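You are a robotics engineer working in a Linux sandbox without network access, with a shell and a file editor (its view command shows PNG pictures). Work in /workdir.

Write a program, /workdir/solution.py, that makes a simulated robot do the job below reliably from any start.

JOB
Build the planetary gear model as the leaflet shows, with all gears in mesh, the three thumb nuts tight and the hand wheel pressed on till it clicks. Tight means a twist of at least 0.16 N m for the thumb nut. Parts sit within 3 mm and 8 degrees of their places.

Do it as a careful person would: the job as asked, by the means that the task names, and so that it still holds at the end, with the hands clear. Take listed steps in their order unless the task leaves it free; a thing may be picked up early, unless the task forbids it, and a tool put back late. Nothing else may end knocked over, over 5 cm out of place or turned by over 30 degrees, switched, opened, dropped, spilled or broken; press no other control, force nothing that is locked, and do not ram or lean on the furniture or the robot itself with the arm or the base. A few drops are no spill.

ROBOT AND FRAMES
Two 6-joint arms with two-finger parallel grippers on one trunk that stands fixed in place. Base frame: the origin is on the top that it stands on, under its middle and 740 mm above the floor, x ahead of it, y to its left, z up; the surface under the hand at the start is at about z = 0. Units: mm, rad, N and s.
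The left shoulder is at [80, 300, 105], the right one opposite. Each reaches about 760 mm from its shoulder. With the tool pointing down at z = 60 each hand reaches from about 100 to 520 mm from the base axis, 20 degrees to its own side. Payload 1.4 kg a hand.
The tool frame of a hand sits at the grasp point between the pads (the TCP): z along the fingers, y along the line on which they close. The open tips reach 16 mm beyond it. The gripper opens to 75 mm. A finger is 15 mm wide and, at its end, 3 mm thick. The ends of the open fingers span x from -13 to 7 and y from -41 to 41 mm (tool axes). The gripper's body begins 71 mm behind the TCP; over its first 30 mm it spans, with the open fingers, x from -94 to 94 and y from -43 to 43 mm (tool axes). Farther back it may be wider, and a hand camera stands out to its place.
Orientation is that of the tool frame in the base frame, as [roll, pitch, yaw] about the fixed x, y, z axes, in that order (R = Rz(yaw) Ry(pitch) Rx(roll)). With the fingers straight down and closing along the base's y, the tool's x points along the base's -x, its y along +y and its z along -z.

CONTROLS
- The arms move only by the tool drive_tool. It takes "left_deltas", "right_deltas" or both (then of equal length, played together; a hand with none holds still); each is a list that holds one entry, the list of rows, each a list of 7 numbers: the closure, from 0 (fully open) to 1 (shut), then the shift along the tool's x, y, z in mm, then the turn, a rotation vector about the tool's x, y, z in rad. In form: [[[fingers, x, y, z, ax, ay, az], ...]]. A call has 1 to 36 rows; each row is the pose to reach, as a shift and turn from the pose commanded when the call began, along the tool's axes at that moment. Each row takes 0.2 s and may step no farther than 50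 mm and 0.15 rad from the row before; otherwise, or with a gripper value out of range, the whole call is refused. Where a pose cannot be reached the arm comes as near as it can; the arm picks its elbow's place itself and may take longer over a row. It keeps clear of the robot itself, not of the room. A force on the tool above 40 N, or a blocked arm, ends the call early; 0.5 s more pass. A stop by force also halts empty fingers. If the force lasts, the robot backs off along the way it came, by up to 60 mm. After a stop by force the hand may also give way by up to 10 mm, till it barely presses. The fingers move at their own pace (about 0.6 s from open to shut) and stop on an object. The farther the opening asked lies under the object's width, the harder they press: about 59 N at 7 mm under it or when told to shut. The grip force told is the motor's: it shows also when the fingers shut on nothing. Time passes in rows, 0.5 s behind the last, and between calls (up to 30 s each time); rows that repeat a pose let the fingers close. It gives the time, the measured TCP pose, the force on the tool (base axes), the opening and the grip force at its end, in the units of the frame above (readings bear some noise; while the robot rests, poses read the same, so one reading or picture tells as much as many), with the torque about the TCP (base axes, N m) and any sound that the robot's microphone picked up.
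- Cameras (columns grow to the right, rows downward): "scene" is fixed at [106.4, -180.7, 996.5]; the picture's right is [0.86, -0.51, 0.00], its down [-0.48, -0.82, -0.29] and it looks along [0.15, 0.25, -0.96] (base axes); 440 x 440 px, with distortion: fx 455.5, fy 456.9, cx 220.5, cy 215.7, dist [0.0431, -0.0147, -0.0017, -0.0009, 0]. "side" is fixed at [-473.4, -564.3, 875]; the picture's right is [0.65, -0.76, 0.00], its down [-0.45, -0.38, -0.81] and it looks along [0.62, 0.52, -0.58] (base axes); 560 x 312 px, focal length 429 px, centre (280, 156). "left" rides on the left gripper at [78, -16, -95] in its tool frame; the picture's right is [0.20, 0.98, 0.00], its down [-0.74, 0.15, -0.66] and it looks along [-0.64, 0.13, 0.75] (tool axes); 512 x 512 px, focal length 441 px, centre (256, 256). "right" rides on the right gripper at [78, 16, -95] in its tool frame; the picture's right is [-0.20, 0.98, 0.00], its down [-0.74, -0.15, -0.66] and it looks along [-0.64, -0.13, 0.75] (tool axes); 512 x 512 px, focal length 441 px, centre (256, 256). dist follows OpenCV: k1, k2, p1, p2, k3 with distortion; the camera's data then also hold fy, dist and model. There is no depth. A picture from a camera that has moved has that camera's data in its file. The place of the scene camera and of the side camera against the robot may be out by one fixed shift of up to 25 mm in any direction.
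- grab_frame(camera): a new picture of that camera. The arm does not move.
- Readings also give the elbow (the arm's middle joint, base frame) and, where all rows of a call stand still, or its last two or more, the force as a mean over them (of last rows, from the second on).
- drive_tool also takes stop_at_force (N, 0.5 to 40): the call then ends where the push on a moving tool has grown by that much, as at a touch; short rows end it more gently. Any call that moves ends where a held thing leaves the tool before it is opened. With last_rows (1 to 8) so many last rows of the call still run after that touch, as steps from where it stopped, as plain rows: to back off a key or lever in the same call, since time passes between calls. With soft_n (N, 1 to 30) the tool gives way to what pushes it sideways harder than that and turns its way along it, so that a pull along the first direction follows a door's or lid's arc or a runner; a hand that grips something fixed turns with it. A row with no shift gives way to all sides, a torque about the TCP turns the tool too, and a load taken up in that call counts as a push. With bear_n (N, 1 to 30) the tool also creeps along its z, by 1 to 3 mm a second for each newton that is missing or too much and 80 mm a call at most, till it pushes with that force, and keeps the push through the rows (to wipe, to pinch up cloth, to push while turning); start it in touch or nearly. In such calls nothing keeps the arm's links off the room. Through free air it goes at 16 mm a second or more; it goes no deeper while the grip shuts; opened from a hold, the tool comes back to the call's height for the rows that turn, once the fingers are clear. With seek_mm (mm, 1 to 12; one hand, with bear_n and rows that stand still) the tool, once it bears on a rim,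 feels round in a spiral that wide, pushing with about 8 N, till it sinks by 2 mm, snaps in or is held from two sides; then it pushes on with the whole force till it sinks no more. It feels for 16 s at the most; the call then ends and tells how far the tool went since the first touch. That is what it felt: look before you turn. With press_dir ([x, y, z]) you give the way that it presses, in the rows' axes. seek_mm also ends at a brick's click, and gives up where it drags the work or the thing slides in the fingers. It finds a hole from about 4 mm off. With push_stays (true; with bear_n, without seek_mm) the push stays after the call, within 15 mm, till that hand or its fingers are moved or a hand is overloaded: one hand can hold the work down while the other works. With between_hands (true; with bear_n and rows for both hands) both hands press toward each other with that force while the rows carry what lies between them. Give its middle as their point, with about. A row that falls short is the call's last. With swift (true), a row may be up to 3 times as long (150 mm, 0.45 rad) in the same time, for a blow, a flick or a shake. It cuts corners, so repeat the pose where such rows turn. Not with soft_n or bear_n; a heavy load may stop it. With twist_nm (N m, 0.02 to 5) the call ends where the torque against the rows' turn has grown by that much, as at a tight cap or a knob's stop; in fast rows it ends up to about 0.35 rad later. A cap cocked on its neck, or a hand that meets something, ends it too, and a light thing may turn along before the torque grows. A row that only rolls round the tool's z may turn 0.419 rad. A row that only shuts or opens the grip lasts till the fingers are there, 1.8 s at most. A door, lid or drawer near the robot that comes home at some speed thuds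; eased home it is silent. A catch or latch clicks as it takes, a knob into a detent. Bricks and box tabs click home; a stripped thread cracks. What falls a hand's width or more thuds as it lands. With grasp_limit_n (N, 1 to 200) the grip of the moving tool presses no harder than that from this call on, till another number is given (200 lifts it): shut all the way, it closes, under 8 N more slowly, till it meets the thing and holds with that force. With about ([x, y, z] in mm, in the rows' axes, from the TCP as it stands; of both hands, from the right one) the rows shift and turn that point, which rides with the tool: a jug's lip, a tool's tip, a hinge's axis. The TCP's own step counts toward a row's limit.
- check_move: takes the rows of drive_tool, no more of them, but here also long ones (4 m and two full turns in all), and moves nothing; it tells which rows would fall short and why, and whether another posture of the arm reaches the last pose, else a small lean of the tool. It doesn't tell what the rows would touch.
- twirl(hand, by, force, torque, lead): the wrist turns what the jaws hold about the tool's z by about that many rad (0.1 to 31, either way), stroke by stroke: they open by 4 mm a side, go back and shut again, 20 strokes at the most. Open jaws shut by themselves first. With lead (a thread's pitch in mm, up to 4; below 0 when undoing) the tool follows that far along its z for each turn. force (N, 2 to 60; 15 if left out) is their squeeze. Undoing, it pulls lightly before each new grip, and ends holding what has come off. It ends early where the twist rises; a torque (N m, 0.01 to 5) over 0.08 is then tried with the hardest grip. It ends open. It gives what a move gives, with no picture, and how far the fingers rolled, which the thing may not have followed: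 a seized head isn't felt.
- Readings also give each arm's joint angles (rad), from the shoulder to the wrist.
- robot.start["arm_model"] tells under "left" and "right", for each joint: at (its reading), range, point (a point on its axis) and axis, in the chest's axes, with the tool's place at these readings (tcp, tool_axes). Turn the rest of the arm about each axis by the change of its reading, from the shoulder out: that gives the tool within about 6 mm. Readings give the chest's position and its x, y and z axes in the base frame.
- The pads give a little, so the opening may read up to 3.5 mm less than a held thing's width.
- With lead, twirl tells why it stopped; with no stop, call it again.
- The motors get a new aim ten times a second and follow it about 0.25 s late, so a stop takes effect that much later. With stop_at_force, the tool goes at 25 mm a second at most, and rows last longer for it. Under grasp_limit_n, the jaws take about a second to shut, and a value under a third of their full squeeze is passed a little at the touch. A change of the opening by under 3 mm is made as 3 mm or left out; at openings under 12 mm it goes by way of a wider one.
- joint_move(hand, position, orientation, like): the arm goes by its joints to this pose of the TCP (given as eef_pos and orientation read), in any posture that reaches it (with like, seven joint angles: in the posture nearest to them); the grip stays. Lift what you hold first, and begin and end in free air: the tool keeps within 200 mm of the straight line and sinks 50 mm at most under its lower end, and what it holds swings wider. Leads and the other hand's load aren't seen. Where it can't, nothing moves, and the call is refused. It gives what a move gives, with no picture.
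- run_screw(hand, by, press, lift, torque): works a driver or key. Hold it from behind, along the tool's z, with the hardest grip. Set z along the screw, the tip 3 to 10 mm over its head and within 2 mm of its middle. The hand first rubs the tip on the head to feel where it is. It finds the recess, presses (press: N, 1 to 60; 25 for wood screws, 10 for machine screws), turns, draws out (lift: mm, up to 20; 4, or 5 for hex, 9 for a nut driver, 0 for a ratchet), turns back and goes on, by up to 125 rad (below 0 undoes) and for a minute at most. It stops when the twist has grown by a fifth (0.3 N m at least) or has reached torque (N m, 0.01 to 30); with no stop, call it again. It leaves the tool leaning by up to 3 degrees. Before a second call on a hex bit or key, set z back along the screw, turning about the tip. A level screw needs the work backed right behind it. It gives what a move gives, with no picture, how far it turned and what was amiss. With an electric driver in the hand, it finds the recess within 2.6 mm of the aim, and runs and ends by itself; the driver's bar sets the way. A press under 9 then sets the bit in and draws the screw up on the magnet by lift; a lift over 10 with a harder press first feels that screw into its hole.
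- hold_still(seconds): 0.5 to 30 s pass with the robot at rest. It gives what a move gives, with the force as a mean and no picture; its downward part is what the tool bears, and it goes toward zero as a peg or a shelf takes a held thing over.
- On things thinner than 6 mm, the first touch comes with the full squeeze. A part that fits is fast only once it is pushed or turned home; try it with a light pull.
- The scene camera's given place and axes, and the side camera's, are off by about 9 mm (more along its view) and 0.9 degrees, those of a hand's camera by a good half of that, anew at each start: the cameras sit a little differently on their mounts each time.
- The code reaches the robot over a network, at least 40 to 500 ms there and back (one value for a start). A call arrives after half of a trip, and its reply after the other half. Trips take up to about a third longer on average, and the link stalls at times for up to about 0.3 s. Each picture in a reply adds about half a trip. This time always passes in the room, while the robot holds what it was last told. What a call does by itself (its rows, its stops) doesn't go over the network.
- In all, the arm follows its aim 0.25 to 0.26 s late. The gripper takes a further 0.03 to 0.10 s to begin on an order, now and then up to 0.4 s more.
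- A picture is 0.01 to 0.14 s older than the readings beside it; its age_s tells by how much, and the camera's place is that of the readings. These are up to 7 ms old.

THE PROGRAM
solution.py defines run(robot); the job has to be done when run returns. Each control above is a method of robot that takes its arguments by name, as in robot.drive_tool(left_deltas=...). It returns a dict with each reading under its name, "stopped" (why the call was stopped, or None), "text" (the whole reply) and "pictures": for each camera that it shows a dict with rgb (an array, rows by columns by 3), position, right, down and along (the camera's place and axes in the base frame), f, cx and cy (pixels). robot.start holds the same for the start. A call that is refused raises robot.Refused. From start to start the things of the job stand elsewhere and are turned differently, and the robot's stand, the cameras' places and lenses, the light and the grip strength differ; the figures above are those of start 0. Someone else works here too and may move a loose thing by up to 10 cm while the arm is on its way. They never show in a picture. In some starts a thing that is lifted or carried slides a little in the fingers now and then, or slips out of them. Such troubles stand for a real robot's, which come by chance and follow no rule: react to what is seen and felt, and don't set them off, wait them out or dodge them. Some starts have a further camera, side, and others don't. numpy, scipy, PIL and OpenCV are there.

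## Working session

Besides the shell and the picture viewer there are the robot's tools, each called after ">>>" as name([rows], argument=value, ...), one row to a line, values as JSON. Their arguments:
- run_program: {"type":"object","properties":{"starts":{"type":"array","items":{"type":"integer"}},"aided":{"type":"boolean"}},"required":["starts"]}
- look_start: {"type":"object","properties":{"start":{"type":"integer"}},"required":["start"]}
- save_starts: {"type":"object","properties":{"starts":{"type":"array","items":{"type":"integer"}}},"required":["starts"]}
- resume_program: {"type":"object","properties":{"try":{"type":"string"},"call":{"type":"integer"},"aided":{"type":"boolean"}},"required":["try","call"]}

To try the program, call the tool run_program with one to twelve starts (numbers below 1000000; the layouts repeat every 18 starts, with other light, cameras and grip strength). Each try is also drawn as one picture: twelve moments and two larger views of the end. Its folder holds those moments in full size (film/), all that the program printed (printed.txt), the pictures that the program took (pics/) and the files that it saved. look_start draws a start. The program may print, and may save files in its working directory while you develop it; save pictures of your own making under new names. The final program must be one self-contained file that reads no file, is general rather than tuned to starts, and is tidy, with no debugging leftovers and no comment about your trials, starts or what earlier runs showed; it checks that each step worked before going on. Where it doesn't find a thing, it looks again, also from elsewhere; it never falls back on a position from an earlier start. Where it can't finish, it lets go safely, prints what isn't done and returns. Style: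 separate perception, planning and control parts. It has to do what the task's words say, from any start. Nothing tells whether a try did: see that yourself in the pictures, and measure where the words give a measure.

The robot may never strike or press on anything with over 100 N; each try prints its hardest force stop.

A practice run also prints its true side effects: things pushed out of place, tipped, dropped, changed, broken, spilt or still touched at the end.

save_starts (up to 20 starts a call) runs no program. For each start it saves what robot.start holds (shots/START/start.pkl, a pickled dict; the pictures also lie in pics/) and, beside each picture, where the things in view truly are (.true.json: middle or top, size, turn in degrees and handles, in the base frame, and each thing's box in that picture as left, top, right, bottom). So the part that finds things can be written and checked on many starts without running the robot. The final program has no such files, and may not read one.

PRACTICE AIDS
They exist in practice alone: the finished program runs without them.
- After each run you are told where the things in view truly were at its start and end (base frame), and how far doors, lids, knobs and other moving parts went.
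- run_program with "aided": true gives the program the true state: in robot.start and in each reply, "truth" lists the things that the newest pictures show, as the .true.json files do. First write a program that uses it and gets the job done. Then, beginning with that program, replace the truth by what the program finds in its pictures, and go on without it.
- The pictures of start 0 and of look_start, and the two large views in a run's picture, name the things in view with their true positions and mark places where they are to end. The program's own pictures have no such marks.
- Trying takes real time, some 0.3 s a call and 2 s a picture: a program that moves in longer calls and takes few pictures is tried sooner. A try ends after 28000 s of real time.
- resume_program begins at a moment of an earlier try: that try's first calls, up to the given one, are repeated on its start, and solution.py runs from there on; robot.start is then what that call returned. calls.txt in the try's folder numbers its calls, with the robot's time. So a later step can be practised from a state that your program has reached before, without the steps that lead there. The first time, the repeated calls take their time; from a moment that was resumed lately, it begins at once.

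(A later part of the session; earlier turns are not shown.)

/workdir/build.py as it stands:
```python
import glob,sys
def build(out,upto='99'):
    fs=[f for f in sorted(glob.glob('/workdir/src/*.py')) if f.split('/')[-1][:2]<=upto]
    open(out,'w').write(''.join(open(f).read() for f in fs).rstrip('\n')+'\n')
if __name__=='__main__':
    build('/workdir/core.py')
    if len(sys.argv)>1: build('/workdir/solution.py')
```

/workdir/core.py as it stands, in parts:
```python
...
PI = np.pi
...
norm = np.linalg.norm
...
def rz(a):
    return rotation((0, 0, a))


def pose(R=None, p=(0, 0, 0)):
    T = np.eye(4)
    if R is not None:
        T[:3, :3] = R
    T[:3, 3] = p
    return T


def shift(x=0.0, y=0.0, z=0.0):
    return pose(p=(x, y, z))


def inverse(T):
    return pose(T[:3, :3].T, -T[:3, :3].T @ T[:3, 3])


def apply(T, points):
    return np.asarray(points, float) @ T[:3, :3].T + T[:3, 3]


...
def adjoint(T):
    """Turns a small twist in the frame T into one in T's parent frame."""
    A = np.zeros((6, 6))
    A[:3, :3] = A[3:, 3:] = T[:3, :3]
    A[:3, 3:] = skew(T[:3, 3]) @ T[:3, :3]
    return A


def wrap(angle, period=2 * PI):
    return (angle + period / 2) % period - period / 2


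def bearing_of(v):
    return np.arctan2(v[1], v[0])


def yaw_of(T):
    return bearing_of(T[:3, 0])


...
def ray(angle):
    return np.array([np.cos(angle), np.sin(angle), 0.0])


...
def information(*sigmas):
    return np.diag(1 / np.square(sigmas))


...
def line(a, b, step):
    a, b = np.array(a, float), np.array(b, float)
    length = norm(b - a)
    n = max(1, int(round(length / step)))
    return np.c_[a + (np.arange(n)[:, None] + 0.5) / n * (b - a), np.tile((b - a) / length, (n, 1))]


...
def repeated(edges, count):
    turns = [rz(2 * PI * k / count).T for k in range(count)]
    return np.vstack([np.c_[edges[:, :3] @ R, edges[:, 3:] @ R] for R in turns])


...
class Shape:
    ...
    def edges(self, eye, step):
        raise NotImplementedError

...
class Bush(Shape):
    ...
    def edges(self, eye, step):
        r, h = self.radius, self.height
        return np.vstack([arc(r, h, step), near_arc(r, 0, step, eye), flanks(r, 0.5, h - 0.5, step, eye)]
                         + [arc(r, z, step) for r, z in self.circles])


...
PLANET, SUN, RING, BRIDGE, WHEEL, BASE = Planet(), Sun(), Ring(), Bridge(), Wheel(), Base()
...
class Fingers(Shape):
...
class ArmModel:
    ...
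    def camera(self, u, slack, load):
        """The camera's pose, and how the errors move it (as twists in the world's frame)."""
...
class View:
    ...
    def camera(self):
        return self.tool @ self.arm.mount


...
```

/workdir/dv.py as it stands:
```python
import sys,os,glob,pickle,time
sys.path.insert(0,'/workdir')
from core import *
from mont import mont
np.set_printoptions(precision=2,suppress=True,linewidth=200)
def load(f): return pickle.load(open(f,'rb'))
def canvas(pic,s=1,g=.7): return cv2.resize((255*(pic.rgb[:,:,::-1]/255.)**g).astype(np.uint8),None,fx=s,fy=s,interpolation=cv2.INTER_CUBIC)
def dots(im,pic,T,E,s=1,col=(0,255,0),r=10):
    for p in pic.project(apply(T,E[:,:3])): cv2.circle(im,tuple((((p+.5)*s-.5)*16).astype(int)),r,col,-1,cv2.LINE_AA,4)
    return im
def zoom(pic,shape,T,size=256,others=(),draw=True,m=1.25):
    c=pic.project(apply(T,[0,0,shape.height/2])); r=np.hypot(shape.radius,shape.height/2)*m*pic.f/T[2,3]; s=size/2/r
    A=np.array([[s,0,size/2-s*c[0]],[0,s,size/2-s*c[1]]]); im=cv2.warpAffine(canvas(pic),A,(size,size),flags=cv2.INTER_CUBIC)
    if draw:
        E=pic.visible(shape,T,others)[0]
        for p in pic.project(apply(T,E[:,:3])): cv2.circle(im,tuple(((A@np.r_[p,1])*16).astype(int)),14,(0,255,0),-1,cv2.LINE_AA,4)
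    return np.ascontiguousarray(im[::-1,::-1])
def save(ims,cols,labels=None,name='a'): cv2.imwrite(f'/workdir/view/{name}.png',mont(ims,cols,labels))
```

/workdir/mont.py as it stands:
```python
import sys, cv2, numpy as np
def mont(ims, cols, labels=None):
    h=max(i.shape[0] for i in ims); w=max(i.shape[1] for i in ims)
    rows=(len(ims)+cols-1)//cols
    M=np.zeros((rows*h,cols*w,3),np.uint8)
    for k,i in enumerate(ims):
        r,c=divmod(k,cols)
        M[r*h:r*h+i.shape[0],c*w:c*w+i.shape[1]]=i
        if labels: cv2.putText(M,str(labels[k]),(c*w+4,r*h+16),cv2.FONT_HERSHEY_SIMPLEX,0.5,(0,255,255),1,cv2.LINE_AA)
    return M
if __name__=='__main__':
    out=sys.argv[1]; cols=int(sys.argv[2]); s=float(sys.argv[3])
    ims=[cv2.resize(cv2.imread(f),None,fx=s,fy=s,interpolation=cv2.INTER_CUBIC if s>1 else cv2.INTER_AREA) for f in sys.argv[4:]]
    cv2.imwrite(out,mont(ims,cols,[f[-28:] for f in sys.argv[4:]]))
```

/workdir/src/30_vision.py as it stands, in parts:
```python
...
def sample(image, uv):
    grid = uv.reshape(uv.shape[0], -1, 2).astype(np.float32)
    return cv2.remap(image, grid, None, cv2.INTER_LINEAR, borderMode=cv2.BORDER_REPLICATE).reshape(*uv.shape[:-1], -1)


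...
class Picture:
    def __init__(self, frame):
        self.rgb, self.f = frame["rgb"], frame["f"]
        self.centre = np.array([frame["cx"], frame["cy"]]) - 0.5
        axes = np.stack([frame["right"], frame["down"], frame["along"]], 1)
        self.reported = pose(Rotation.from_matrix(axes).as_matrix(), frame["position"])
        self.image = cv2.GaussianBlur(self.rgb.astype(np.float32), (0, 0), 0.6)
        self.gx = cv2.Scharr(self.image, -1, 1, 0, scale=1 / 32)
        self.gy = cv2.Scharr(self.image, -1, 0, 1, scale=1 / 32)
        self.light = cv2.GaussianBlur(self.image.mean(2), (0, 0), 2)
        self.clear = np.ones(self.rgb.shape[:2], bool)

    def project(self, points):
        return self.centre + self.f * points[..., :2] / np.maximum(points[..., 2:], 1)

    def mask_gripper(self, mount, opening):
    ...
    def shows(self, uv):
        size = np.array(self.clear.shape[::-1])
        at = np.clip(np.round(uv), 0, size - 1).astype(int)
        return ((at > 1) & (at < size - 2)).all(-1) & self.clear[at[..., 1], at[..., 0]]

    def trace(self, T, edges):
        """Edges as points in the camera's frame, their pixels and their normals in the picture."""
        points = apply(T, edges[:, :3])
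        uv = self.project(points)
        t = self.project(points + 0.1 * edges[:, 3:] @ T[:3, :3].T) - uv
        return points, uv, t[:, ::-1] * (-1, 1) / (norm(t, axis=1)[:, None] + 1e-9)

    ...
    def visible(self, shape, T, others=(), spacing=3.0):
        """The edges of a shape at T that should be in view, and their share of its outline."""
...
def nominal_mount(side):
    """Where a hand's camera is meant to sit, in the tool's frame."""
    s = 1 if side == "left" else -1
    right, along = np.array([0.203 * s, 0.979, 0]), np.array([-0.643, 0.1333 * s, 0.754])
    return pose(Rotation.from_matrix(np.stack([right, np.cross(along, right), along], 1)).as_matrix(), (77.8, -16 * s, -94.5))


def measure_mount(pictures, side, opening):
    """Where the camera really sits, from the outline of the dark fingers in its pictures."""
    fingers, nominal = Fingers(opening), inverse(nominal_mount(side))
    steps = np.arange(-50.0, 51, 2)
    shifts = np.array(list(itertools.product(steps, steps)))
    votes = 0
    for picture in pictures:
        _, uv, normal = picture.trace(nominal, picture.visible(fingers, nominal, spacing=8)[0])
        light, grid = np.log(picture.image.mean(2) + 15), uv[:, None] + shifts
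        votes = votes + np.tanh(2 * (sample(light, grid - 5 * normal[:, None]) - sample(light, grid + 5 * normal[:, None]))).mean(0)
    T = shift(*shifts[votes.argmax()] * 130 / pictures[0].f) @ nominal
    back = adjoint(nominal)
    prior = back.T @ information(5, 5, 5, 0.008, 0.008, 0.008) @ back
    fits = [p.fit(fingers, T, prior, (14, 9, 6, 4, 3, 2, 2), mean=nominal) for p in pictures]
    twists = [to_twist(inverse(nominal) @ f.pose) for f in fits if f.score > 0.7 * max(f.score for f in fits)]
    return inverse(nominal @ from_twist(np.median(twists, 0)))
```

>>> run_program(starts=[19,20,21,22,23,24,25,26], aided=true)

```text
start 19: the program ran to its end; ended at 107 s after 82 calls; force stops 0; side effects: none; picture: runs/007_start19/film.png
truly, at the start (base frame, mm): slate gear base middle [321.0, 35.0, 38.0], turned -86.0 degrees; gear spacer middle [280.0, -105.0, 10.0], turned -90.0 degrees; gear spacer middle [280.0, -165.0, 10.0], turned -90.0 degrees; gear spacer middle [280.0, -225.0, 10.0], turned -90.0 degrees; gear spacer middle [203.0, -327.0, 4.0], turned 108.0 degrees; planet bearing middle [338.0, -105.0, 18.0], turned -90.0 degrees; planet gear middle [292.0, 393.0, 12.0], turned -90.0 degrees; pillar sleeve middle [396.0, -105.0, 15.0], turned -90.0 degrees; planet bearing middle [338.0, -165.0, 18.0], turned -90.0 degrees; planet gear middle [292.0, 321.0, 12.0], turned -90.0 degrees; pillar sleeve middle [396.0, -165.0, 15.0], turned -90.0 degrees; planet bearing middle [338.0, -225.0, 18.0], turned -90.0 degrees; planet gear middle [341.0, 237.0, 12.0], turned 166.0 degrees; pillar sleeve middle [396.0, -225.0, 15.0], turned -90.0 degrees; sun gear middle [137.0, 191.0, 23.0], turned 41.0 degrees; ring gear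 middle [420.0, 343.0, 16.0], turned -90.0 degrees
truly, at the end (base frame, mm): slate gear base middle [321.0, 35.0, 38.0], turned -86.0 degrees; gear spacer middle [280.0, -105.0, 10.0], turned -90.0 degrees; gear spacer middle [280.0, -165.0, 10.0], turned -90.0 degrees; gear spacer middle [280.0, -225.0, 10.0], turned -90.0 degrees; gear spacer middle [203.0, -327.0, 4.0], turned 108.0 degrees; planet bearing middle [338.0, -105.0, 18.0], turned -90.0 degrees; planet gear middle [292.0, 393.0, 12.0], turned -90.0 degrees; pillar sleeve middle [396.0, -105.0, 15.0], turned -90.0 degrees; planet bearing middle [338.0, -165.0, 18.0], turned -90.0 degrees; planet gear middle [292.0, 321.0, 12.0], turned -90.0 degrees; pillar sleeve middle [396.0, -165.0, 15.0], turned -90.0 degrees; planet bearing middle [338.0, -225.0, 18.0], turned -90.0 degrees; planet gear middle [341.0, 237.0, 12.0], turned 166.0 degrees; pillar sleeve middle [396.0, -225.0, 15.0], turned -90.0 degrees; sun gear middle [137.0, 191.0, 23.0], turned 41.0 degrees; ring gear middle [420.0, 343.0, 16.0], turned -90.0 degrees

start 20: the program ran to its end; ended at 83 s after 82 calls; force stops 0; side effects: none; picture: runs/007_start20/film.png
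truly, at the start (base frame, mm): slate gear base middle [333.0, 55.0, 38.0], turned -89.0 degrees; gear spacer middle [280.0, -105.0, 10.0], turned -90.0 degrees; gear spacer middle [280.0, -165.0, 10.0], turned -90.0 degrees; gear spacer middle [280.0, -225.0, 10.0], turned -90.0 degrees; gear spacer middle [194.0, -216.0, 4.0], turned 109.0 degrees; planet bearing middle [338.0, -105.0, 18.0], turned -90.0 degrees; planet gear middle [292.0, 393.0, 12.0], turned -90.0 degrees; pillar sleeve middle [347.0, -371.0, 9.0], turned 65.0 degrees; planet bearing middle [338.0, -165.0, 18.0], turned -90.0 degrees; planet gear middle [292.0, 321.0, 12.0], turned -90.0 degrees; pillar sleeve middle [396.0, -165.0, 15.0], turned -90.0 degrees; planet bearing middle [338.0, -225.0, 18.0], turned -90.0 degrees; planet gear middle [361.0, 232.0, 12.0], turned 88.0 degrees; pillar sleeve middle [396.0, -225.0, 15.0], turned -90.0 degrees; sun gear middle [163.0, 220.0, 23.0], turned -45.0 degrees; ring gear middle [423.0, 374.0, 16.0], turned 125.0 degrees
truly, at the end (base frame, mm): slate gear base middle [333.0, 55.0, 38.0], turned -89.0 degrees; gear spacer middle [280.0, -105.0, 10.0], turned -90.0 degrees; gear spacer middle [280.0, -165.0, 10.0], turned -90.0 degrees; gear spacer middle [280.0, -225.0, 10.0], turned -90.0 degrees; gear spacer middle [194.0, -216.0, 4.0], turned 109.0 degrees; planet bearing middle [338.0, -105.0, 18.0], turned -90.0 degrees; planet gear middle [292.0, 393.0, 12.0], turned -90.0 degrees; pillar sleeve middle [347.0, -371.0, 9.0], turned 65.0 degrees; planet bearing middle [338.0, -165.0, 18.0], turned -90.0 degrees; planet gear middle [292.0, 321.0, 12.0], turned -90.0 degrees; pillar sleeve middle [396.0, -165.0, 15.0], turned -90.0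 degrees; planet bearing middle [338.0, -225.0, 18.0], turned -90.0 degrees; planet gear middle [361.0, 232.0, 12.0], turned 88.0 degrees; pillar sleeve middle [396.0, -225.0, 15.0], turned -90.0 degrees; sun gear middle [163.0, 220.0, 23.0], turned -45.0 degrees; ring gear middle [423.0, 374.0, 16.0], turned 125.0 degrees

start 21: the program ran to its end; ended at 88 s after 82 calls; force stops 0; side effects: none; picture: runs/007_start21/film.png
truly, at the start (base frame, mm): slate gear base middle [315.0, 44.0, 38.0], turned -80.0 degrees; gear spacer middle [280.0, -105.0, 10.0], turned -90.0 degrees; gear spacer middle [280.0, -165.0, 10.0], turned -90.0 degrees; gear spacer middle [280.0, -225.0, 10.0], turned -90.0 degrees; gear spacer middle [255.0, -327.0, 10.0], turned -40.0 degrees; planet bearing middle [338.0, -105.0, 18.0], turned -90.0 degrees; planet gear middle [292.0, 393.0, 12.0], turned -90.0 degrees; planet bearing middle [338.0, -165.0, 18.0], turned -90.0 degrees; planet gear middle [292.0, 321.0, 12.0], turned -90.0 degrees; pillar sleeve middle [396.0, -165.0, 15.0], turned -90.0 degrees; planet bearing middle [338.0, -225.0, 18.0], turned -90.0 degrees; planet gear middle [369.0, 234.0, 12.0], turned -106.0 degrees; pillar sleeve middle [396.0, -225.0, 15.0], turned -90.0 degrees; sun gear middle [197.0, 223.0, 23.0], turned 90.0 degrees; ring gear middle [420.0, 343.0, 16.0], turned -90.0 degrees; gear bridge middle [425.0, 207.0, 23.0], turned -90.0 degrees
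truly, at the end (base frame, mm): slate gear base middle [315.0, 44.0, 38.0], turned -80.0 degrees; gear spacer middle [280.0, -105.0, 10.0], turned -90.0 degrees; gear spacer middle [280.0, -165.0, 10.0], turned -90.0 degrees; gear spacer middle [280.0, -225.0, 10.0], turned -90.0 degrees; gear spacer middle [255.0, -327.0, 10.0], turned -40.0 degrees; planet bearing middle [338.0, -105.0, 18.0], turned -90.0 degrees; planet gear middle [292.0, 393.0, 12.0], turned -90.0 degrees; pillar sleeve middle [396.0, -105.0, 15.0], turned -90.0 degrees; planet bearing middle [338.0, -165.0, 18.0], turned -90.0 degrees; planet gear middle [292.0, 321.0, 12.0], turned -90.0 degrees; pillar sleeve middle [396.0, -165.0, 15.0], turned -90.0 degrees; planet bearing middle [338.0, -225.0, 18.0], turned -90.0 degrees; planet gear middle [369.0, 234.0, 12.0], turned -106.0 degrees; pillar sleeve middle [396.0, -225.0, 15.0], turned -90.0 degrees; sun gear middle [197.0, 223.0, 23.0], turned 90.0 degrees; ring gear middle [420.0, 343.0, 16.0], turned -90.0 degrees

start 22: the program ran to its end; ended at 108 s after 82 calls; force stops 0; side effects: none; picture: runs/007_start22/film.png
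truly, at the start (base frame, mm): slate gear base middle [314.0, 42.0, 38.0], turned -85.0 degrees; gear spacer middle [369.0, -339.0, 4.0], turned -24.0 degrees; gear spacer middle [280.0, -165.0, 10.0], turned -90.0 degrees; gear spacer middle [280.0, -225.0, 10.0], turned -90.0 degrees; gear spacer middle [283.0, -341.0, 4.0], turned -131.0 degrees; planet bearing middle [338.0, -105.0, 18.0], turned -90.0 degrees; planet gear middle [292.0, 393.0, 12.0], turned -90.0 degrees; pillar sleeve middle [396.0, -105.0, 15.0], turned -90.0 degrees; planet bearing middle [338.0, -165.0, 18.0], turned -90.0 degrees; planet gear middle [292.0, 321.0, 12.0], turned -90.0 degrees; pillar sleeve middle [396.0, -165.0, 15.0], turned -90.0 degrees; planet bearing middle [338.0, -225.0, 18.0], turned -90.0 degrees; planet gear middle [292.0, 249.0, 12.0], turned -90.0 degrees; pillar sleeve middle [396.0, -225.0, 15.0], turned -90.0 degrees; sun gear middle [156.0, 243.0, 23.0], turned 20.0 degrees; ring gear middle [420.0, 343.0, 16.0], turned -90.0 degrees
truly, at the end (base frame, mm): slate gear base middle [314.0, 42.0, 38.0], turned -85.0 degrees; gear spacer middle [369.0, -339.0, 4.0], turned -24.0 degrees; gear spacer middle [280.0, -165.0, 10.0], turned -90.0 degrees; gear spacer middle [280.0, -225.0, 10.0], turned -90.0 degrees; gear spacer middle [283.0, -341.0, 4.0], turned -131.0 degrees; planet bearing middle [338.0, -105.0, 18.0], turned -90.0 degrees; planet gear middle [292.0, 393.0, 12.0], turned -90.0 degrees; pillar sleeve middle [396.0, -105.0, 15.0], turned -90.0 degrees; planet bearing middle [338.0, -165.0, 18.0], turned -90.0 degrees; planet gear middle [292.0, 321.0, 12.0], turned -90.0 degrees; pillar sleeve middle [396.0, -165.0, 15.0], turned -90.0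 degrees; planet bearing middle [338.0, -225.0, 18.0], turned -90.0 degrees; planet gear middle [292.0, 249.0, 12.0], turned -90.0 degrees; pillar sleeve middle [396.0, -225.0, 15.0], turned -90.0 degrees; sun gear middle [156.0, 243.0, 23.0], turned 20.0 degrees; ring gear middle [420.0, 343.0, 16.0], turned -90.0 degrees

start 23: the program ran to its end; ended at 81 s after 82 calls; force stops 0; side effects: none; picture: runs/007_start23/film.png
truly, at the start (base frame, mm): slate gear base middle [324.0, 37.0, 38.0], turned -90.0 degrees; gear spacer middle [280.0, -105.0, 10.0], turned -90.0 degrees; gear spacer middle [280.0, -165.0, 10.0], turned -90.0 degrees; gear spacer middle [280.0, -225.0, 10.0], turned -90.0 degrees; gear spacer middle [280.0, -285.0, 10.0], turned -90.0 degrees; planet bearing middle [338.0, -105.0, 18.0], turned -90.0 degrees; planet gear middle [292.0, 393.0, 12.0], turned -90.0 degrees; pillar sleeve middle [396.0, -105.0, 15.0], turned -90.0 degrees; planet bearing middle [338.0, -165.0, 18.0], turned -90.0 degrees; planet gear middle [292.0, 321.0, 12.0], turned -90.0 degrees; pillar sleeve middle [396.0, -165.0, 15.0], turned -90.0 degrees; planet bearing middle [338.0, -225.0, 18.0], turned -90.0 degrees; planet gear middle [292.0, 249.0, 12.0], turned -90.0 degrees; pillar sleeve middle [396.0, -225.0, 15.0], turned -90.0 degrees; sun gear middle [151.0, 302.0, 23.0], turned 6.0 degrees; ring gear middle [420.0, 343.0, 16.0], turned -90.0 degrees
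truly, at the end (base frame, mm): slate gear base middle [324.0, 37.0, 38.0], turned -90.0 degrees; gear spacer middle [280.0, -105.0, 10.0], turned -90.0 degrees; gear spacer middle [280.0, -165.0, 10.0], turned -90.0 degrees; gear spacer middle [280.0, -225.0, 10.0], turned -90.0 degrees; gear spacer middle [280.0, -285.0, 10.0], turned -90.0 degrees; planet bearing middle [338.0, -105.0, 18.0], turned -90.0 degrees; planet gear middle [292.0, 393.0, 12.0], turned -90.0 degrees; pillar sleeve middle [396.0, -105.0, 15.0], turned -90.0 degrees; planet bearing middle [338.0, -165.0, 18.0], turned -90.0 degrees; planet gear middle [292.0, 321.0, 12.0], turned -90.0 degrees; pillar sleeve middle [396.0, -165.0, 15.0], turned -90.0 degrees; planet bearing middle [338.0, -225.0, 18.0], turned -90.0 degrees; planet gear middle [292.0, 249.0, 12.0], turned -90.0 degrees; pillar sleeve middle [396.0, -225.0, 15.0], turned -90.0 degrees; sun gear middle [151.0, 302.0, 23.0], turned 6.0 degrees; ring gear middle [420.0, 343.0, 16.0], turned -90.0 degrees

start 24: the program ran to its end; ended at 84 s after 82 calls; force stops 0; side effects: none; picture: runs/007_start24/film.png
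truly, at the start (base frame, mm): slate gear base middle [320.0, 42.0, 38.0], turned -91.0 degrees; gear spacer middle [280.0, -105.0, 10.0], turned -90.0 degrees; gear spacer middle [280.0, -165.0, 10.0], turned -90.0 degrees; gear spacer middle [280.0, -225.0, 10.0], turned -90.0 degrees; gear spacer middle [205.0, -337.0, 4.0], turned -47.0 degrees; planet bearing middle [338.0, -105.0, 18.0], turned -90.0 degrees; planet gear middle [292.0, 393.0, 12.0], turned -90.0 degrees; pillar sleeve middle [396.0, -105.0, 15.0], turned -90.0 degrees; planet bearing middle [338.0, -165.0, 18.0], turned -90.0 degrees; planet gear middle [292.0, 321.0, 12.0], turned -90.0 degrees; pillar sleeve middle [396.0, -165.0, 15.0], turned -90.0 degrees; planet bearing middle [338.0, -225.0, 18.0], turned -90.0 degrees; planet gear middle [292.0, 249.0, 12.0], turned -90.0 degrees; pillar sleeve middle [396.0, -225.0, 15.0], turned -90.0 degrees; sun gear middle [197.0, 293.0, 23.0], turned -19.0 degrees; ring gear middle [420.0, 343.0, 16.0], turned -90.0 degrees
truly, at the end (base frame, mm): slate gear base middle [320.0, 42.0, 38.0], turned -91.0 degrees; gear spacer middle [280.0, -105.0, 10.0], turned -90.0 degrees; gear spacer middle [280.0, -165.0, 10.0], turned -90.0 degrees; gear spacer middle [280.0, -225.0, 10.0], turned -90.0 degrees; gear spacer middle [205.0, -337.0, 4.0], turned -47.0 degrees; planet bearing middle [338.0, -105.0, 18.0], turned -90.0 degrees; planet gear middle [292.0, 393.0, 12.0], turned -90.0 degrees; pillar sleeve middle [396.0, -105.0, 15.0], turned -90.0 degrees; planet bearing middle [338.0, -165.0, 18.0], turned -90.0 degrees; planet gear middle [292.0, 321.0, 12.0], turned -90.0 degrees; pillar sleeve middle [396.0, -165.0, 15.0], turned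 -90.0 degrees; planet bearing middle [338.0, -225.0, 18.0], turned -90.0 degrees; planet gear middle [292.0, 249.0, 12.0], turned -90.0 degrees; pillar sleeve middle [396.0, -225.0, 15.0], turned -90.0 degrees; sun gear middle [197.0, 293.0, 23.0], turned -19.0 degrees; ring gear middle [420.0, 343.0, 16.0], turned -90.0 degrees

start 25: the program ran to its end; ended at 82 s after 76 calls; force stops 0; side effects: none; picture: runs/007_start25/film.png
truly, at the start (base frame, mm): slate gear base middle [261.0, 139.0, 38.0], turned -89.0 degrees; gear spacer middle [286.0, -227.0, 10.0], turned 63.0 degrees; gear spacer middle [230.0, -65.0, 10.0], turned -90.0 degrees; gear spacer middle [230.0, -125.0, 10.0], turned -90.0 degrees; gear spacer middle [242.0, -227.0, 10.0], turned -168.0 degrees; planet bearing middle [288.0, -5.0, 18.0], turned -90.0 degrees; planet gear middle [244.0, 492.0, 12.0], turned -89.0 degrees; pillar sleeve middle [346.0, -5.0, 15.0], turned -90.0 degrees; planet bearing middle [288.0, -65.0, 18.0], turned -90.0 degrees; planet gear middle [244.0, 420.0, 12.0], turned -89.0 degrees; pillar sleeve middle [346.0, -65.0, 15.0], turned -90.0 degrees; planet bearing middle [288.0, -125.0, 18.0], turned -90.0 degrees; planet gear middle [245.0, 348.0, 12.0], turned -89.0 degrees; pillar sleeve middle [346.0, -125.0, 15.0], turned -90.0 degrees; sun gear middle [245.0, 276.0, 29.0], turned -89.0 degrees; ring gear middle [372.0, 443.0, 16.0], turned -89.0 degrees
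truly, at the end (base frame, mm): slate gear base middle [261.0, 139.0, 38.0], turned -89.0 degrees; gear spacer middle [286.0, -227.0, 10.0], turned 63.0 degrees; gear spacer middle [230.0, -65.0, 10.0], turned -90.0 degrees; gear spacer middle [230.0, -125.0, 10.0], turned -90.0 degrees; gear spacer middle [242.0, -227.0, 10.0], turned -168.0 degrees; planet bearing middle [288.0, -5.0, 18.0], turned -90.0 degrees; planet gear middle [244.0, 492.0, 12.0], turned -89.0 degrees; pillar sleeve middle [346.0, -5.0, 15.0], turned -90.0 degrees; planet bearing middle [288.0, -65.0, 18.0], turned -90.0 degrees; planet gear middle [244.0, 420.0, 12.0], turned -89.0 degrees; pillar sleeve middle [346.0, -65.0, 15.0], turned -90.0 degrees; planet bearing middle [288.0, -125.0, 18.0], turned -90.0 degrees; planet gear middle [245.0, 348.0, 12.0], turned -89.0 degrees; pillar sleeve middle [346.0, -125.0, 15.0], turned -90.0 degrees; sun gear middle [245.0, 276.0, 29.0], turned -89.0 degrees; ring gear middle [372.0, 443.0, 16.0], turned -89.0 degrees

start 26: the program ran to its end; ended at 95 s after 76 calls; force stops 0; side effects: none; picture: runs/007_start26/film.png
truly, at the start (base frame, mm): slate gear base middle [333.0, -54.0, 38.0], turned -81.0 degrees; gear spacer middle [280.0, -205.0, 10.0], turned -90.0 degrees; gear spacer middle [280.0, -265.0, 10.0], turned -90.0 degrees; gear spacer middle [280.0, -325.0, 10.0], turned -90.0 degrees; gear spacer middle [193.0, -377.0, 4.0], turned -37.0 degrees; planet bearing middle [338.0, -205.0, 18.0], turned -90.0 degrees; planet gear middle [292.0, 293.0, 12.0], turned -90.0 degrees; pillar sleeve middle [396.0, -205.0, 15.0], turned -90.0 degrees; planet bearing middle [338.0, -265.0, 18.0], turned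 -90.0 degrees; planet gear middle [292.0, 221.0, 12.0], turned -90.0 degrees; pillar sleeve middle [396.0, -265.0, 15.0], turned -90.0 degrees; planet bearing middle [338.0, -325.0, 18.0], turned -90.0 degrees; planet gear middle [292.0, 149.0, 12.0], turned -90.0 degrees; pillar sleeve middle [396.0, -325.0, 15.0], turned -90.0 degrees; sun gear middle [129.0, 120.0, 23.0], turned -84.0 degrees; ring gear middle [420.0, 243.0, 16.0], turned -90.0 degrees
truly, at the end (base frame, mm): slate gear base middle [333.0, -54.0, 38.0], turned -81.0 degrees; gear spacer middle [280.0, -205.0, 10.0], turned -90.0 degrees; gear spacer middle [280.0, -265.0, 10.0], turned -90.0 degrees; gear spacer middle [280.0, -325.0, 10.0], turned -90.0 degrees; gear spacer middle [193.0, -377.0, 4.0], turned -37.0 degrees; planet bearing middle [338.0, -205.0, 18.0], turned -90.0 degrees; planet gear middle [292.0, 293.0, 12.0], turned -90.0 degrees; pillar sleeve middle [396.0, -205.0, 15.0], turned -90.0 degrees; planet bearing middle [338.0, -265.0, 18.0], turned -90.0 degrees; planet gear middle [292.0, 221.0, 12.0], turned -90.0 degrees; pillar sleeve middle [396.0, -265.0, 15.0], turned -90.0 degrees; planet bearing middle [338.0, -325.0, 18.0], turned -90.0 degrees; planet gear middle [292.0, 149.0, 12.0], turned -90.0 degrees; pillar sleeve middle [396.0, -325.0, 15.0], turned -90.0 degrees; sun gear middle [129.0, 120.0, 23.0], turned -84.0 degrees; ring gear middle [420.0, 243.0, 16.0], turned -90.0 degrees
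```

```bash
cd /workdir; cat runs/006_start*/printed.txt; python3 - <<'E'
from dv import *
st,log=load('runs/006_start30/survey.pkl')
save([cv2.resize(np.ascontiguousarray(d['pic']['rgb'][::-1,::-1,::-1]),None,fx=.42,fy=.42,interpolation=cv2.INTER_AREA) for d in log],8,[f"{i} {d['side'][0]} {d['tag']}" for i,d in enumerate(log)])
E
```

```text
(no output)
```

View /workdir/view/a.png

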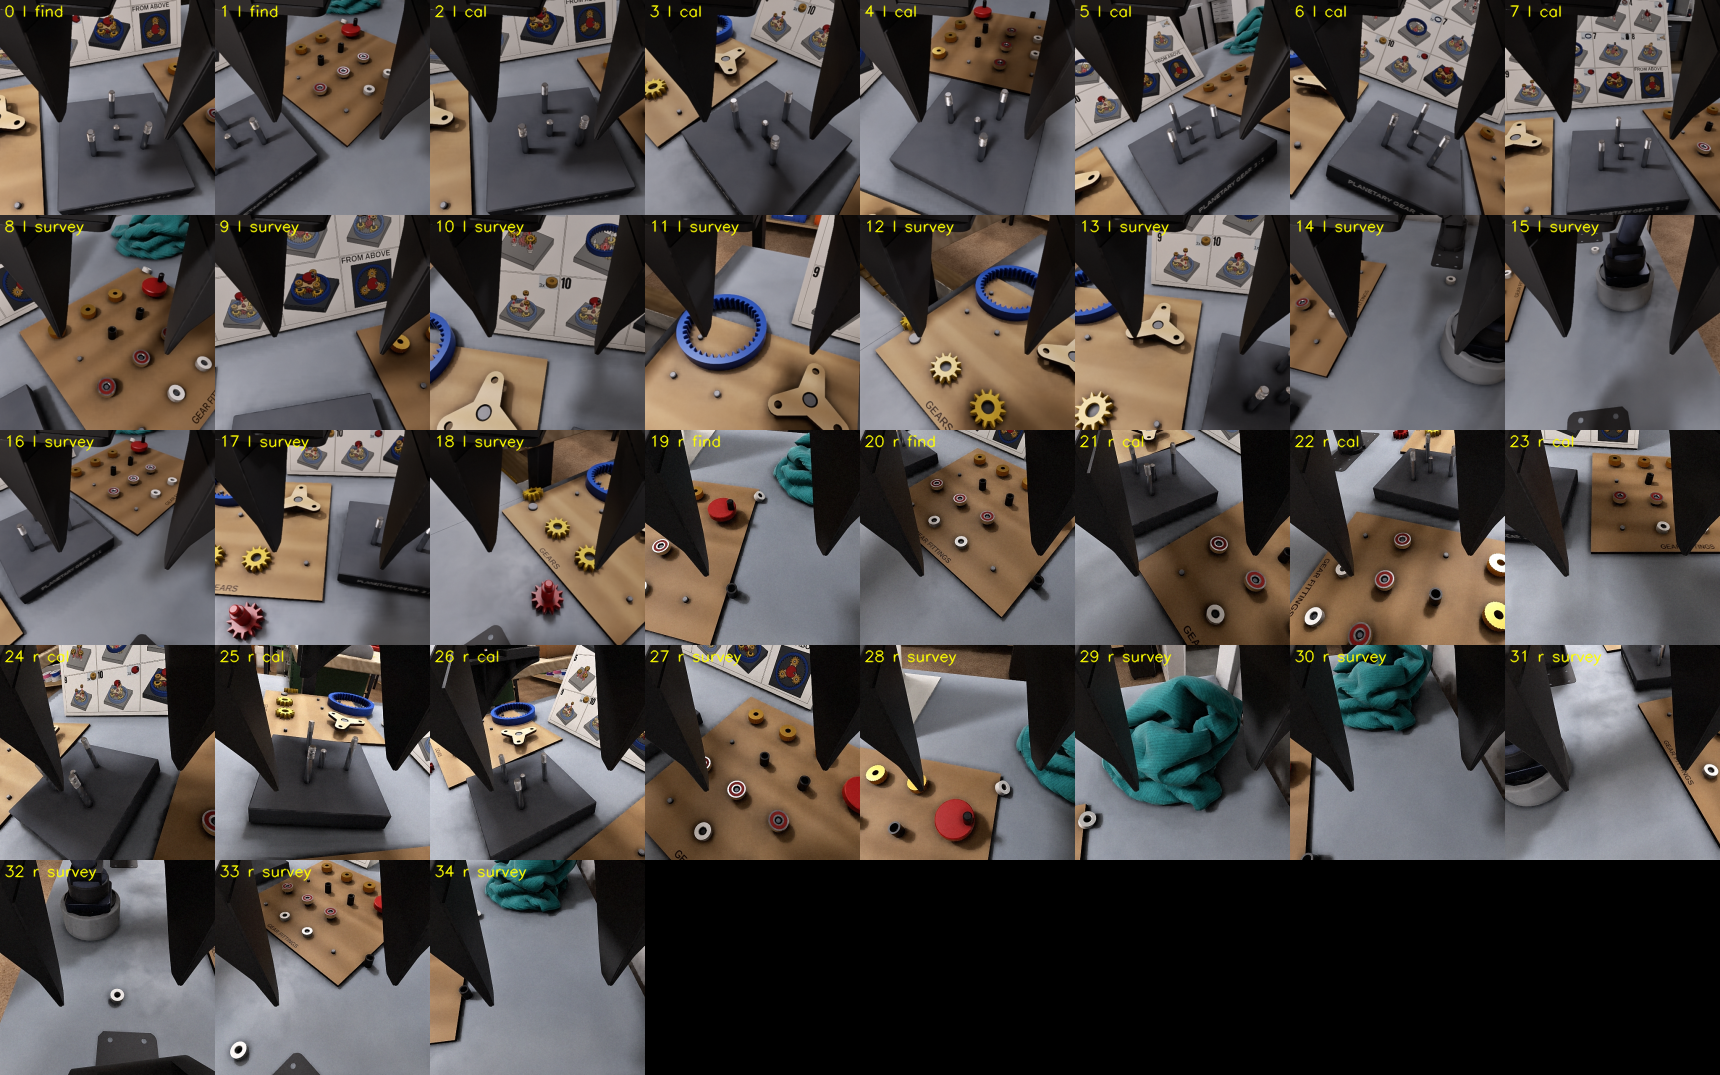

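```bash
cd /workdir; cat runs/00[67]_start*/printed.txt | head
python3 - <<'E'
p='src/30_vision.py'; s=open(p).read()
a=s.index('def measure_mount')
s=s[:a]+'''def measure_mount(pictures, side, opening):
    """Where the camera really sits, from the outline of the dark fingers in its pictures."""
    picture = Picture({**pictures[0].frame, "rgb": np.mean([p.rgb for p in pictures], 0)})
    fingers, nominal = Fingers(opening), inverse(nominal_mount(side))
    steps = np.arange(-50.0, 51, 2)
    shifts = np.array(list(itertools.product(steps, steps)))
    light = np.log(picture.image.mean(2) + 15)
    back = adjoint(nominal)
    prior = back.T @ information(5, 5, 5, 0.006, 0.006, 0.006) @ back
    fits = []
    for depth in (-8, 0, 8):
        T = shift(z=depth) @ nominal
        _, uv, normal = picture.trace(T, picture.visible(fingers, T, spacing=8)[0])
        outside, inside = (sample(light, uv[:, None] + shifts + k * normal[:, None]) for k in (-5, 5))
        T = shift(*shifts[np.tanh(2 * (outside - inside)).mean(0).argmax()] * 130 / picture.f) @ T
        fits.append(picture.fit(fingers, T, prior, (10, 7, 5, 4, 3, 2, 2), mean=nominal))
    return inverse(max(fits, key=lambda f: f.score).pose)


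class Ground:
    """A picture laid flat on a level plane, to search it for the faces of parts."""
    RANGE = 480.0

    def __init__(self, picture, camera, z, grain):
        self.z, self.grain = z, grain
        corners = np.array([(u, v, 1.0) for u in (-0.58, 0.58) for v in (-0.58, 0, 0.58)]) @ camera[:3, :3].T
        corners *= ((camera[2, 3] - z) / np.maximum(-corners[:, 2], 0.05))[:, None]
        corners = camera[:2, 3] + corners[:, :2] * np.minimum(1, self.RANGE / norm(corners, axis=1))[:, None]
        self.origin = corners.min(0) - 30
        x, y = np.meshgrid(*(np.arange(a, b, grain) for a, b in zip(self.origin, corners.max(0) + 30)))
        points = apply(inverse(camera), np.dstack([x, y, z + 0 * x]))
        uv = picture.project(points)
        self.shown = (picture.shows(uv) & (points[..., 2] > 20) & (norm(points, axis=2) < self.RANGE)).astype(np.float32)
        self.rgb = sample(cv2.GaussianBlur(picture.image, (0, 0), 0.6 * grain), uv)
        gx, gy = (cv2.Scharr(self.rgb, -1, *d, scale=1 / 32) for d in ((1, 0), (0, 1)))
        xx, xy, yy = ((a * b).mean(2) for a, b in ((gx, gx), (gx, gy), (gy, gy)))
        across = [np.sqrt(np.maximum(c * c * xx + 2 * c * s * xy + s * s * yy, 0)) for c, s, _ in
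                  np.float32([ray(k * PI / 12) for k in range(12)])]
        light = cv2.blur(self.rgb.mean(2), (3, 3)) + 25
        grades = [np.maximum(across[k] - across[k - 6] - 0.4, 0) / light for k in range(12)]
        self.grades = [g / (g + 0.05) * self.shown for g in grades]

    def total(self, maps, offsets):
        """The mean of these maps, each read at its offset from every cell."""
        cells = np.round(offsets / self.grain).astype(int)
        h, w = self.shown.shape
        out = np.zeros((h, w), np.float32)
        for source, (i, j) in zip(maps, cells):
            if abs(i) < w and abs(j) < h:
                out[max(-j, 0):h - max(j, 0), max(-i, 0):w - max(i, 0)] += source[max(j, 0):h + min(j, 0), max(i, 0):w + min(i, 0)]
        return out / len(cells)

    def search(self, edges, spots, colour, turns, blur, least, count):
        """Poses of the best matches to a face that has these edges, and this colour at these spots."""
        grades = [cv2.GaussianBlur(cv2.dilate(g, np.ones((2 * blur + 1,) * 2)), (0, 0), 0.5 + blur / 2) for g in self.grades] if blur else self.grades
        colour = np.float32(colour(self.rgb)) * self.shown
        scores = []
        for turn in turns:
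            R = rz(turn).T
            facing = np.round((bearing_of(edges[:, 3:].T) + turn + PI / 2) * 12 / PI).astype(int) % 12
            at = (edges[:, :3] @ R)[:, :2]
            if turn == turns[0] or len(turns) > 4:
                shown = np.maximum(self.total([self.shown] * len(at), at), 0.65)
                tint = self.total([colour] * len(spots), (spots @ R)[:, :2]) / shown
            scores.append(self.total([grades[k] for k in facing], at) / shown * np.minimum(tint, 1))
        best, which = np.max(scores, 0), np.argmax(scores, 0)
        found = []
        while len(found) < count and best.max() > least:
            j, i = np.unravel_index(best.argmax(), best.shape)
            found.append(pose(rz(turns[which[j, i]]), (*(self.origin + self.grain * np.array([i, j])), self.z)))
            cv2.circle(best, (int(i), int(j)), int(min(np.abs(edges[:, :2]).max(), 30) / self.grain) + 1, 0, -1)
        return found


def ramp(x, low, high):
    return np.clip((x - low) / (high - low), 0, 1)


def find_base(picture, camera, loose=True):
    """The best fit of the base anywhere in a picture, or None. `loose` allows for an uncalibrated camera."""
    ground = Ground(picture, camera, BASE.levels[0], 3.0)
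    bright = np.percentile(ground.rgb.max(2)[ground.shown > 0], 75)

    def slate(rgb):
        return ramp(rgb.max(2) / bright, 1.0, 0.72) * ramp(rgb.min(2) / (rgb.max(2) + 8), 0.5, 0.65)

    square = repeated(line((75, -70, 0), (75, 70, 0), 16), 4)
    spots = np.r_[square[::2, :3] * 0.8, square[1::3, :3] * 0.5]
    prior = information(15, 15, 15, 0.08, 0.08, 0.08) if loose else information(6, 6, 2, 0.01, 0.01, 0.08)
    fits = []
    for T in ground.search(square, spots, slate, np.arange(0, PI / 2, PI / 36), 2 if loose else 1, 0.12, 2):
        for k in range(4):
            start = inverse(camera) @ T @ pose(rz(k * PI / 2))
            fit = picture.fit(BASE, start, prior, (18, 14, 10, 7, 5, 3, 2))
            fits.append(picture.fit(BASE, fit.pose, prior, (10, 7, 5, 3, 2, 2), mean=start))
    best = max(fits, key=lambda f: f.score * min(f.seen, 0.6), default=None)
    return best if best and best.score > 0.45 and best.seen > 0.55 else None

'''
s=s.replace('self.rgb, self.f = frame["rgb"], frame["f"]','self.frame, self.rgb, self.f = frame, frame["rgb"], frame["f"]')
open(p,'w').write(s)
E
python3 build.py
cat > t2.py <<'E'
from dv import *
ims=[];lab=[]
for f in sorted(glob.glob('runs/00[6-9]_start*/survey.pkl')):
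    st,log=load(f); tr=[t for t in st['truth'] if 'base' in t['name']][0]; out=''; t0=time.time()
    for side in('left','right'):
        L=[d for d in log if d['side']==side]; P=[Picture(d['pic']) for d in L]
        M=measure_mount(P,side,75); M1=measure_mount([Picture(st['pictures'][side])],side,75); M3=measure_mount([Picture(st['pictures'][side])]+P[:2],side,75)
        out+=' |%s %.1f %.1f '%(side[0],norm((M-M1)[:3,3]),norm((M-M3)[:3,3]))
        for d,p in zip(L,P):
            p.mask_gripper(M,75); C=p.reported@inverse(nominal_mount(side))@M; fit=find_base(p,C)
            if fit is None: out+='.' if d['tag']!='cal' else 'o'; 
            else:
                B=C@fit.pose; ok=norm(B[:2,3]-tr['centre'][:2])<45 and abs(wrap(yaw_of(B)-np.radians(tr['yaw']+90)))<.2
                out+='%d'%(fit.score*10) if ok else 'X'
                if not ok: ims.append(dots(canvas(p),p,fit.pose,p.visible(BASE,fit.pose)[0])[::-2,::-2].copy()); lab.append('%.2f %.2f'%(fit.score,fit.seen))
    print(f[5:16],out,'%.0f'%(time.time()-t0))
if ims: save(ims[:18],6,lab[:18])
E
python3 t2.py
```

```text
006_start18  |l 0.0 0.1 5.5o65o5........... |r 0.2 0.0 ..55o655........ 15
006_start30  |l 0.1 0.1 6.65655o........... |r 0.2 0.1 ..o5ooo5........ 15
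007_start19  |l 0.3 0.1 .55565o55.......... |r 0.1 0.1 ..54o5555.......6.. 18
007_start20  |l 0.1 0.1 .55o65666.......5.. |r 0.3 0.1 .6o45oo55.......... 16
007_start21  |l 0.3 0.1 .66666665.......5.. |r 0.0 0.0 .665o5656.......6.. 17
007_start22  |l 0.1 0.1 .65666o66.......5.. |r 0.1 0.1 .554o5555.......6.. 16
007_start23  |l 0.2 0.0 ..o66ooo5.......... |r 0.2 0.1 .5545oo55.......... 17
007_start24  |l 0.2 0.1 .55o6oo55.......5.. |r 0.1 0.0 .555o45o........6.. 14
007_start25  |l 0.1 0.0 466oo6o6........6.. |r 0.2 0.0 ..5oooo4........ 13
007_start26  |l 0.0 0.1 ..oo66oo........ |r 0.1 0.0 ..6o6666........6.. 13
```

```bash
cd /workdir; cat > t3.py <<'E'
from dv import *
import core
ims=[];lab=[]
orig=Picture.fit; rec=[]
def spy(s,*a,**k):
    f=orig(s,*a,**k); rec.append((a[1],f)); return f
Picture.fit=spy
for f in sorted(glob.glob('runs/007_start2[3-6]/survey.pkl')):
    st,log=load(f)
    for side in('left','right'):
        L=[d for d in log if d['side']==side]; P=[Picture(d['pic']) for d in L]
        M=measure_mount(P,side,75)
        for d,p in zip(L,P):
            if d['tag']!='cal': continue
            p.mask_gripper(M,75); C=p.reported@inverse(nominal_mount(side))@M; rec.clear(); fit=find_base(p,C)
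            if fit is None:
                im=canvas(p)
                if rec:
                    b=max([r[1] for r in rec[1::2]],key=lambda f:f.score*min(f.seen,.6)); dots(im,p,b.pose,p.visible(BASE,b.pose)[0],r=20); dots(im,p,rec[0][0],p.visible(BASE,rec[0][0])[0][:96],col=(0,0,255),r=16)
                ims.append(cv2.resize(im[::-1,::-1],None,fx=.5,fy=.5,interpolation=cv2.INTER_AREA)); lab.append('%.2f %.2f'%(b.score,b.seen) if rec else 'none')
save(ims[:18],6,lab[:18])
E
python3 t3.py
```

```text
(no output)
```

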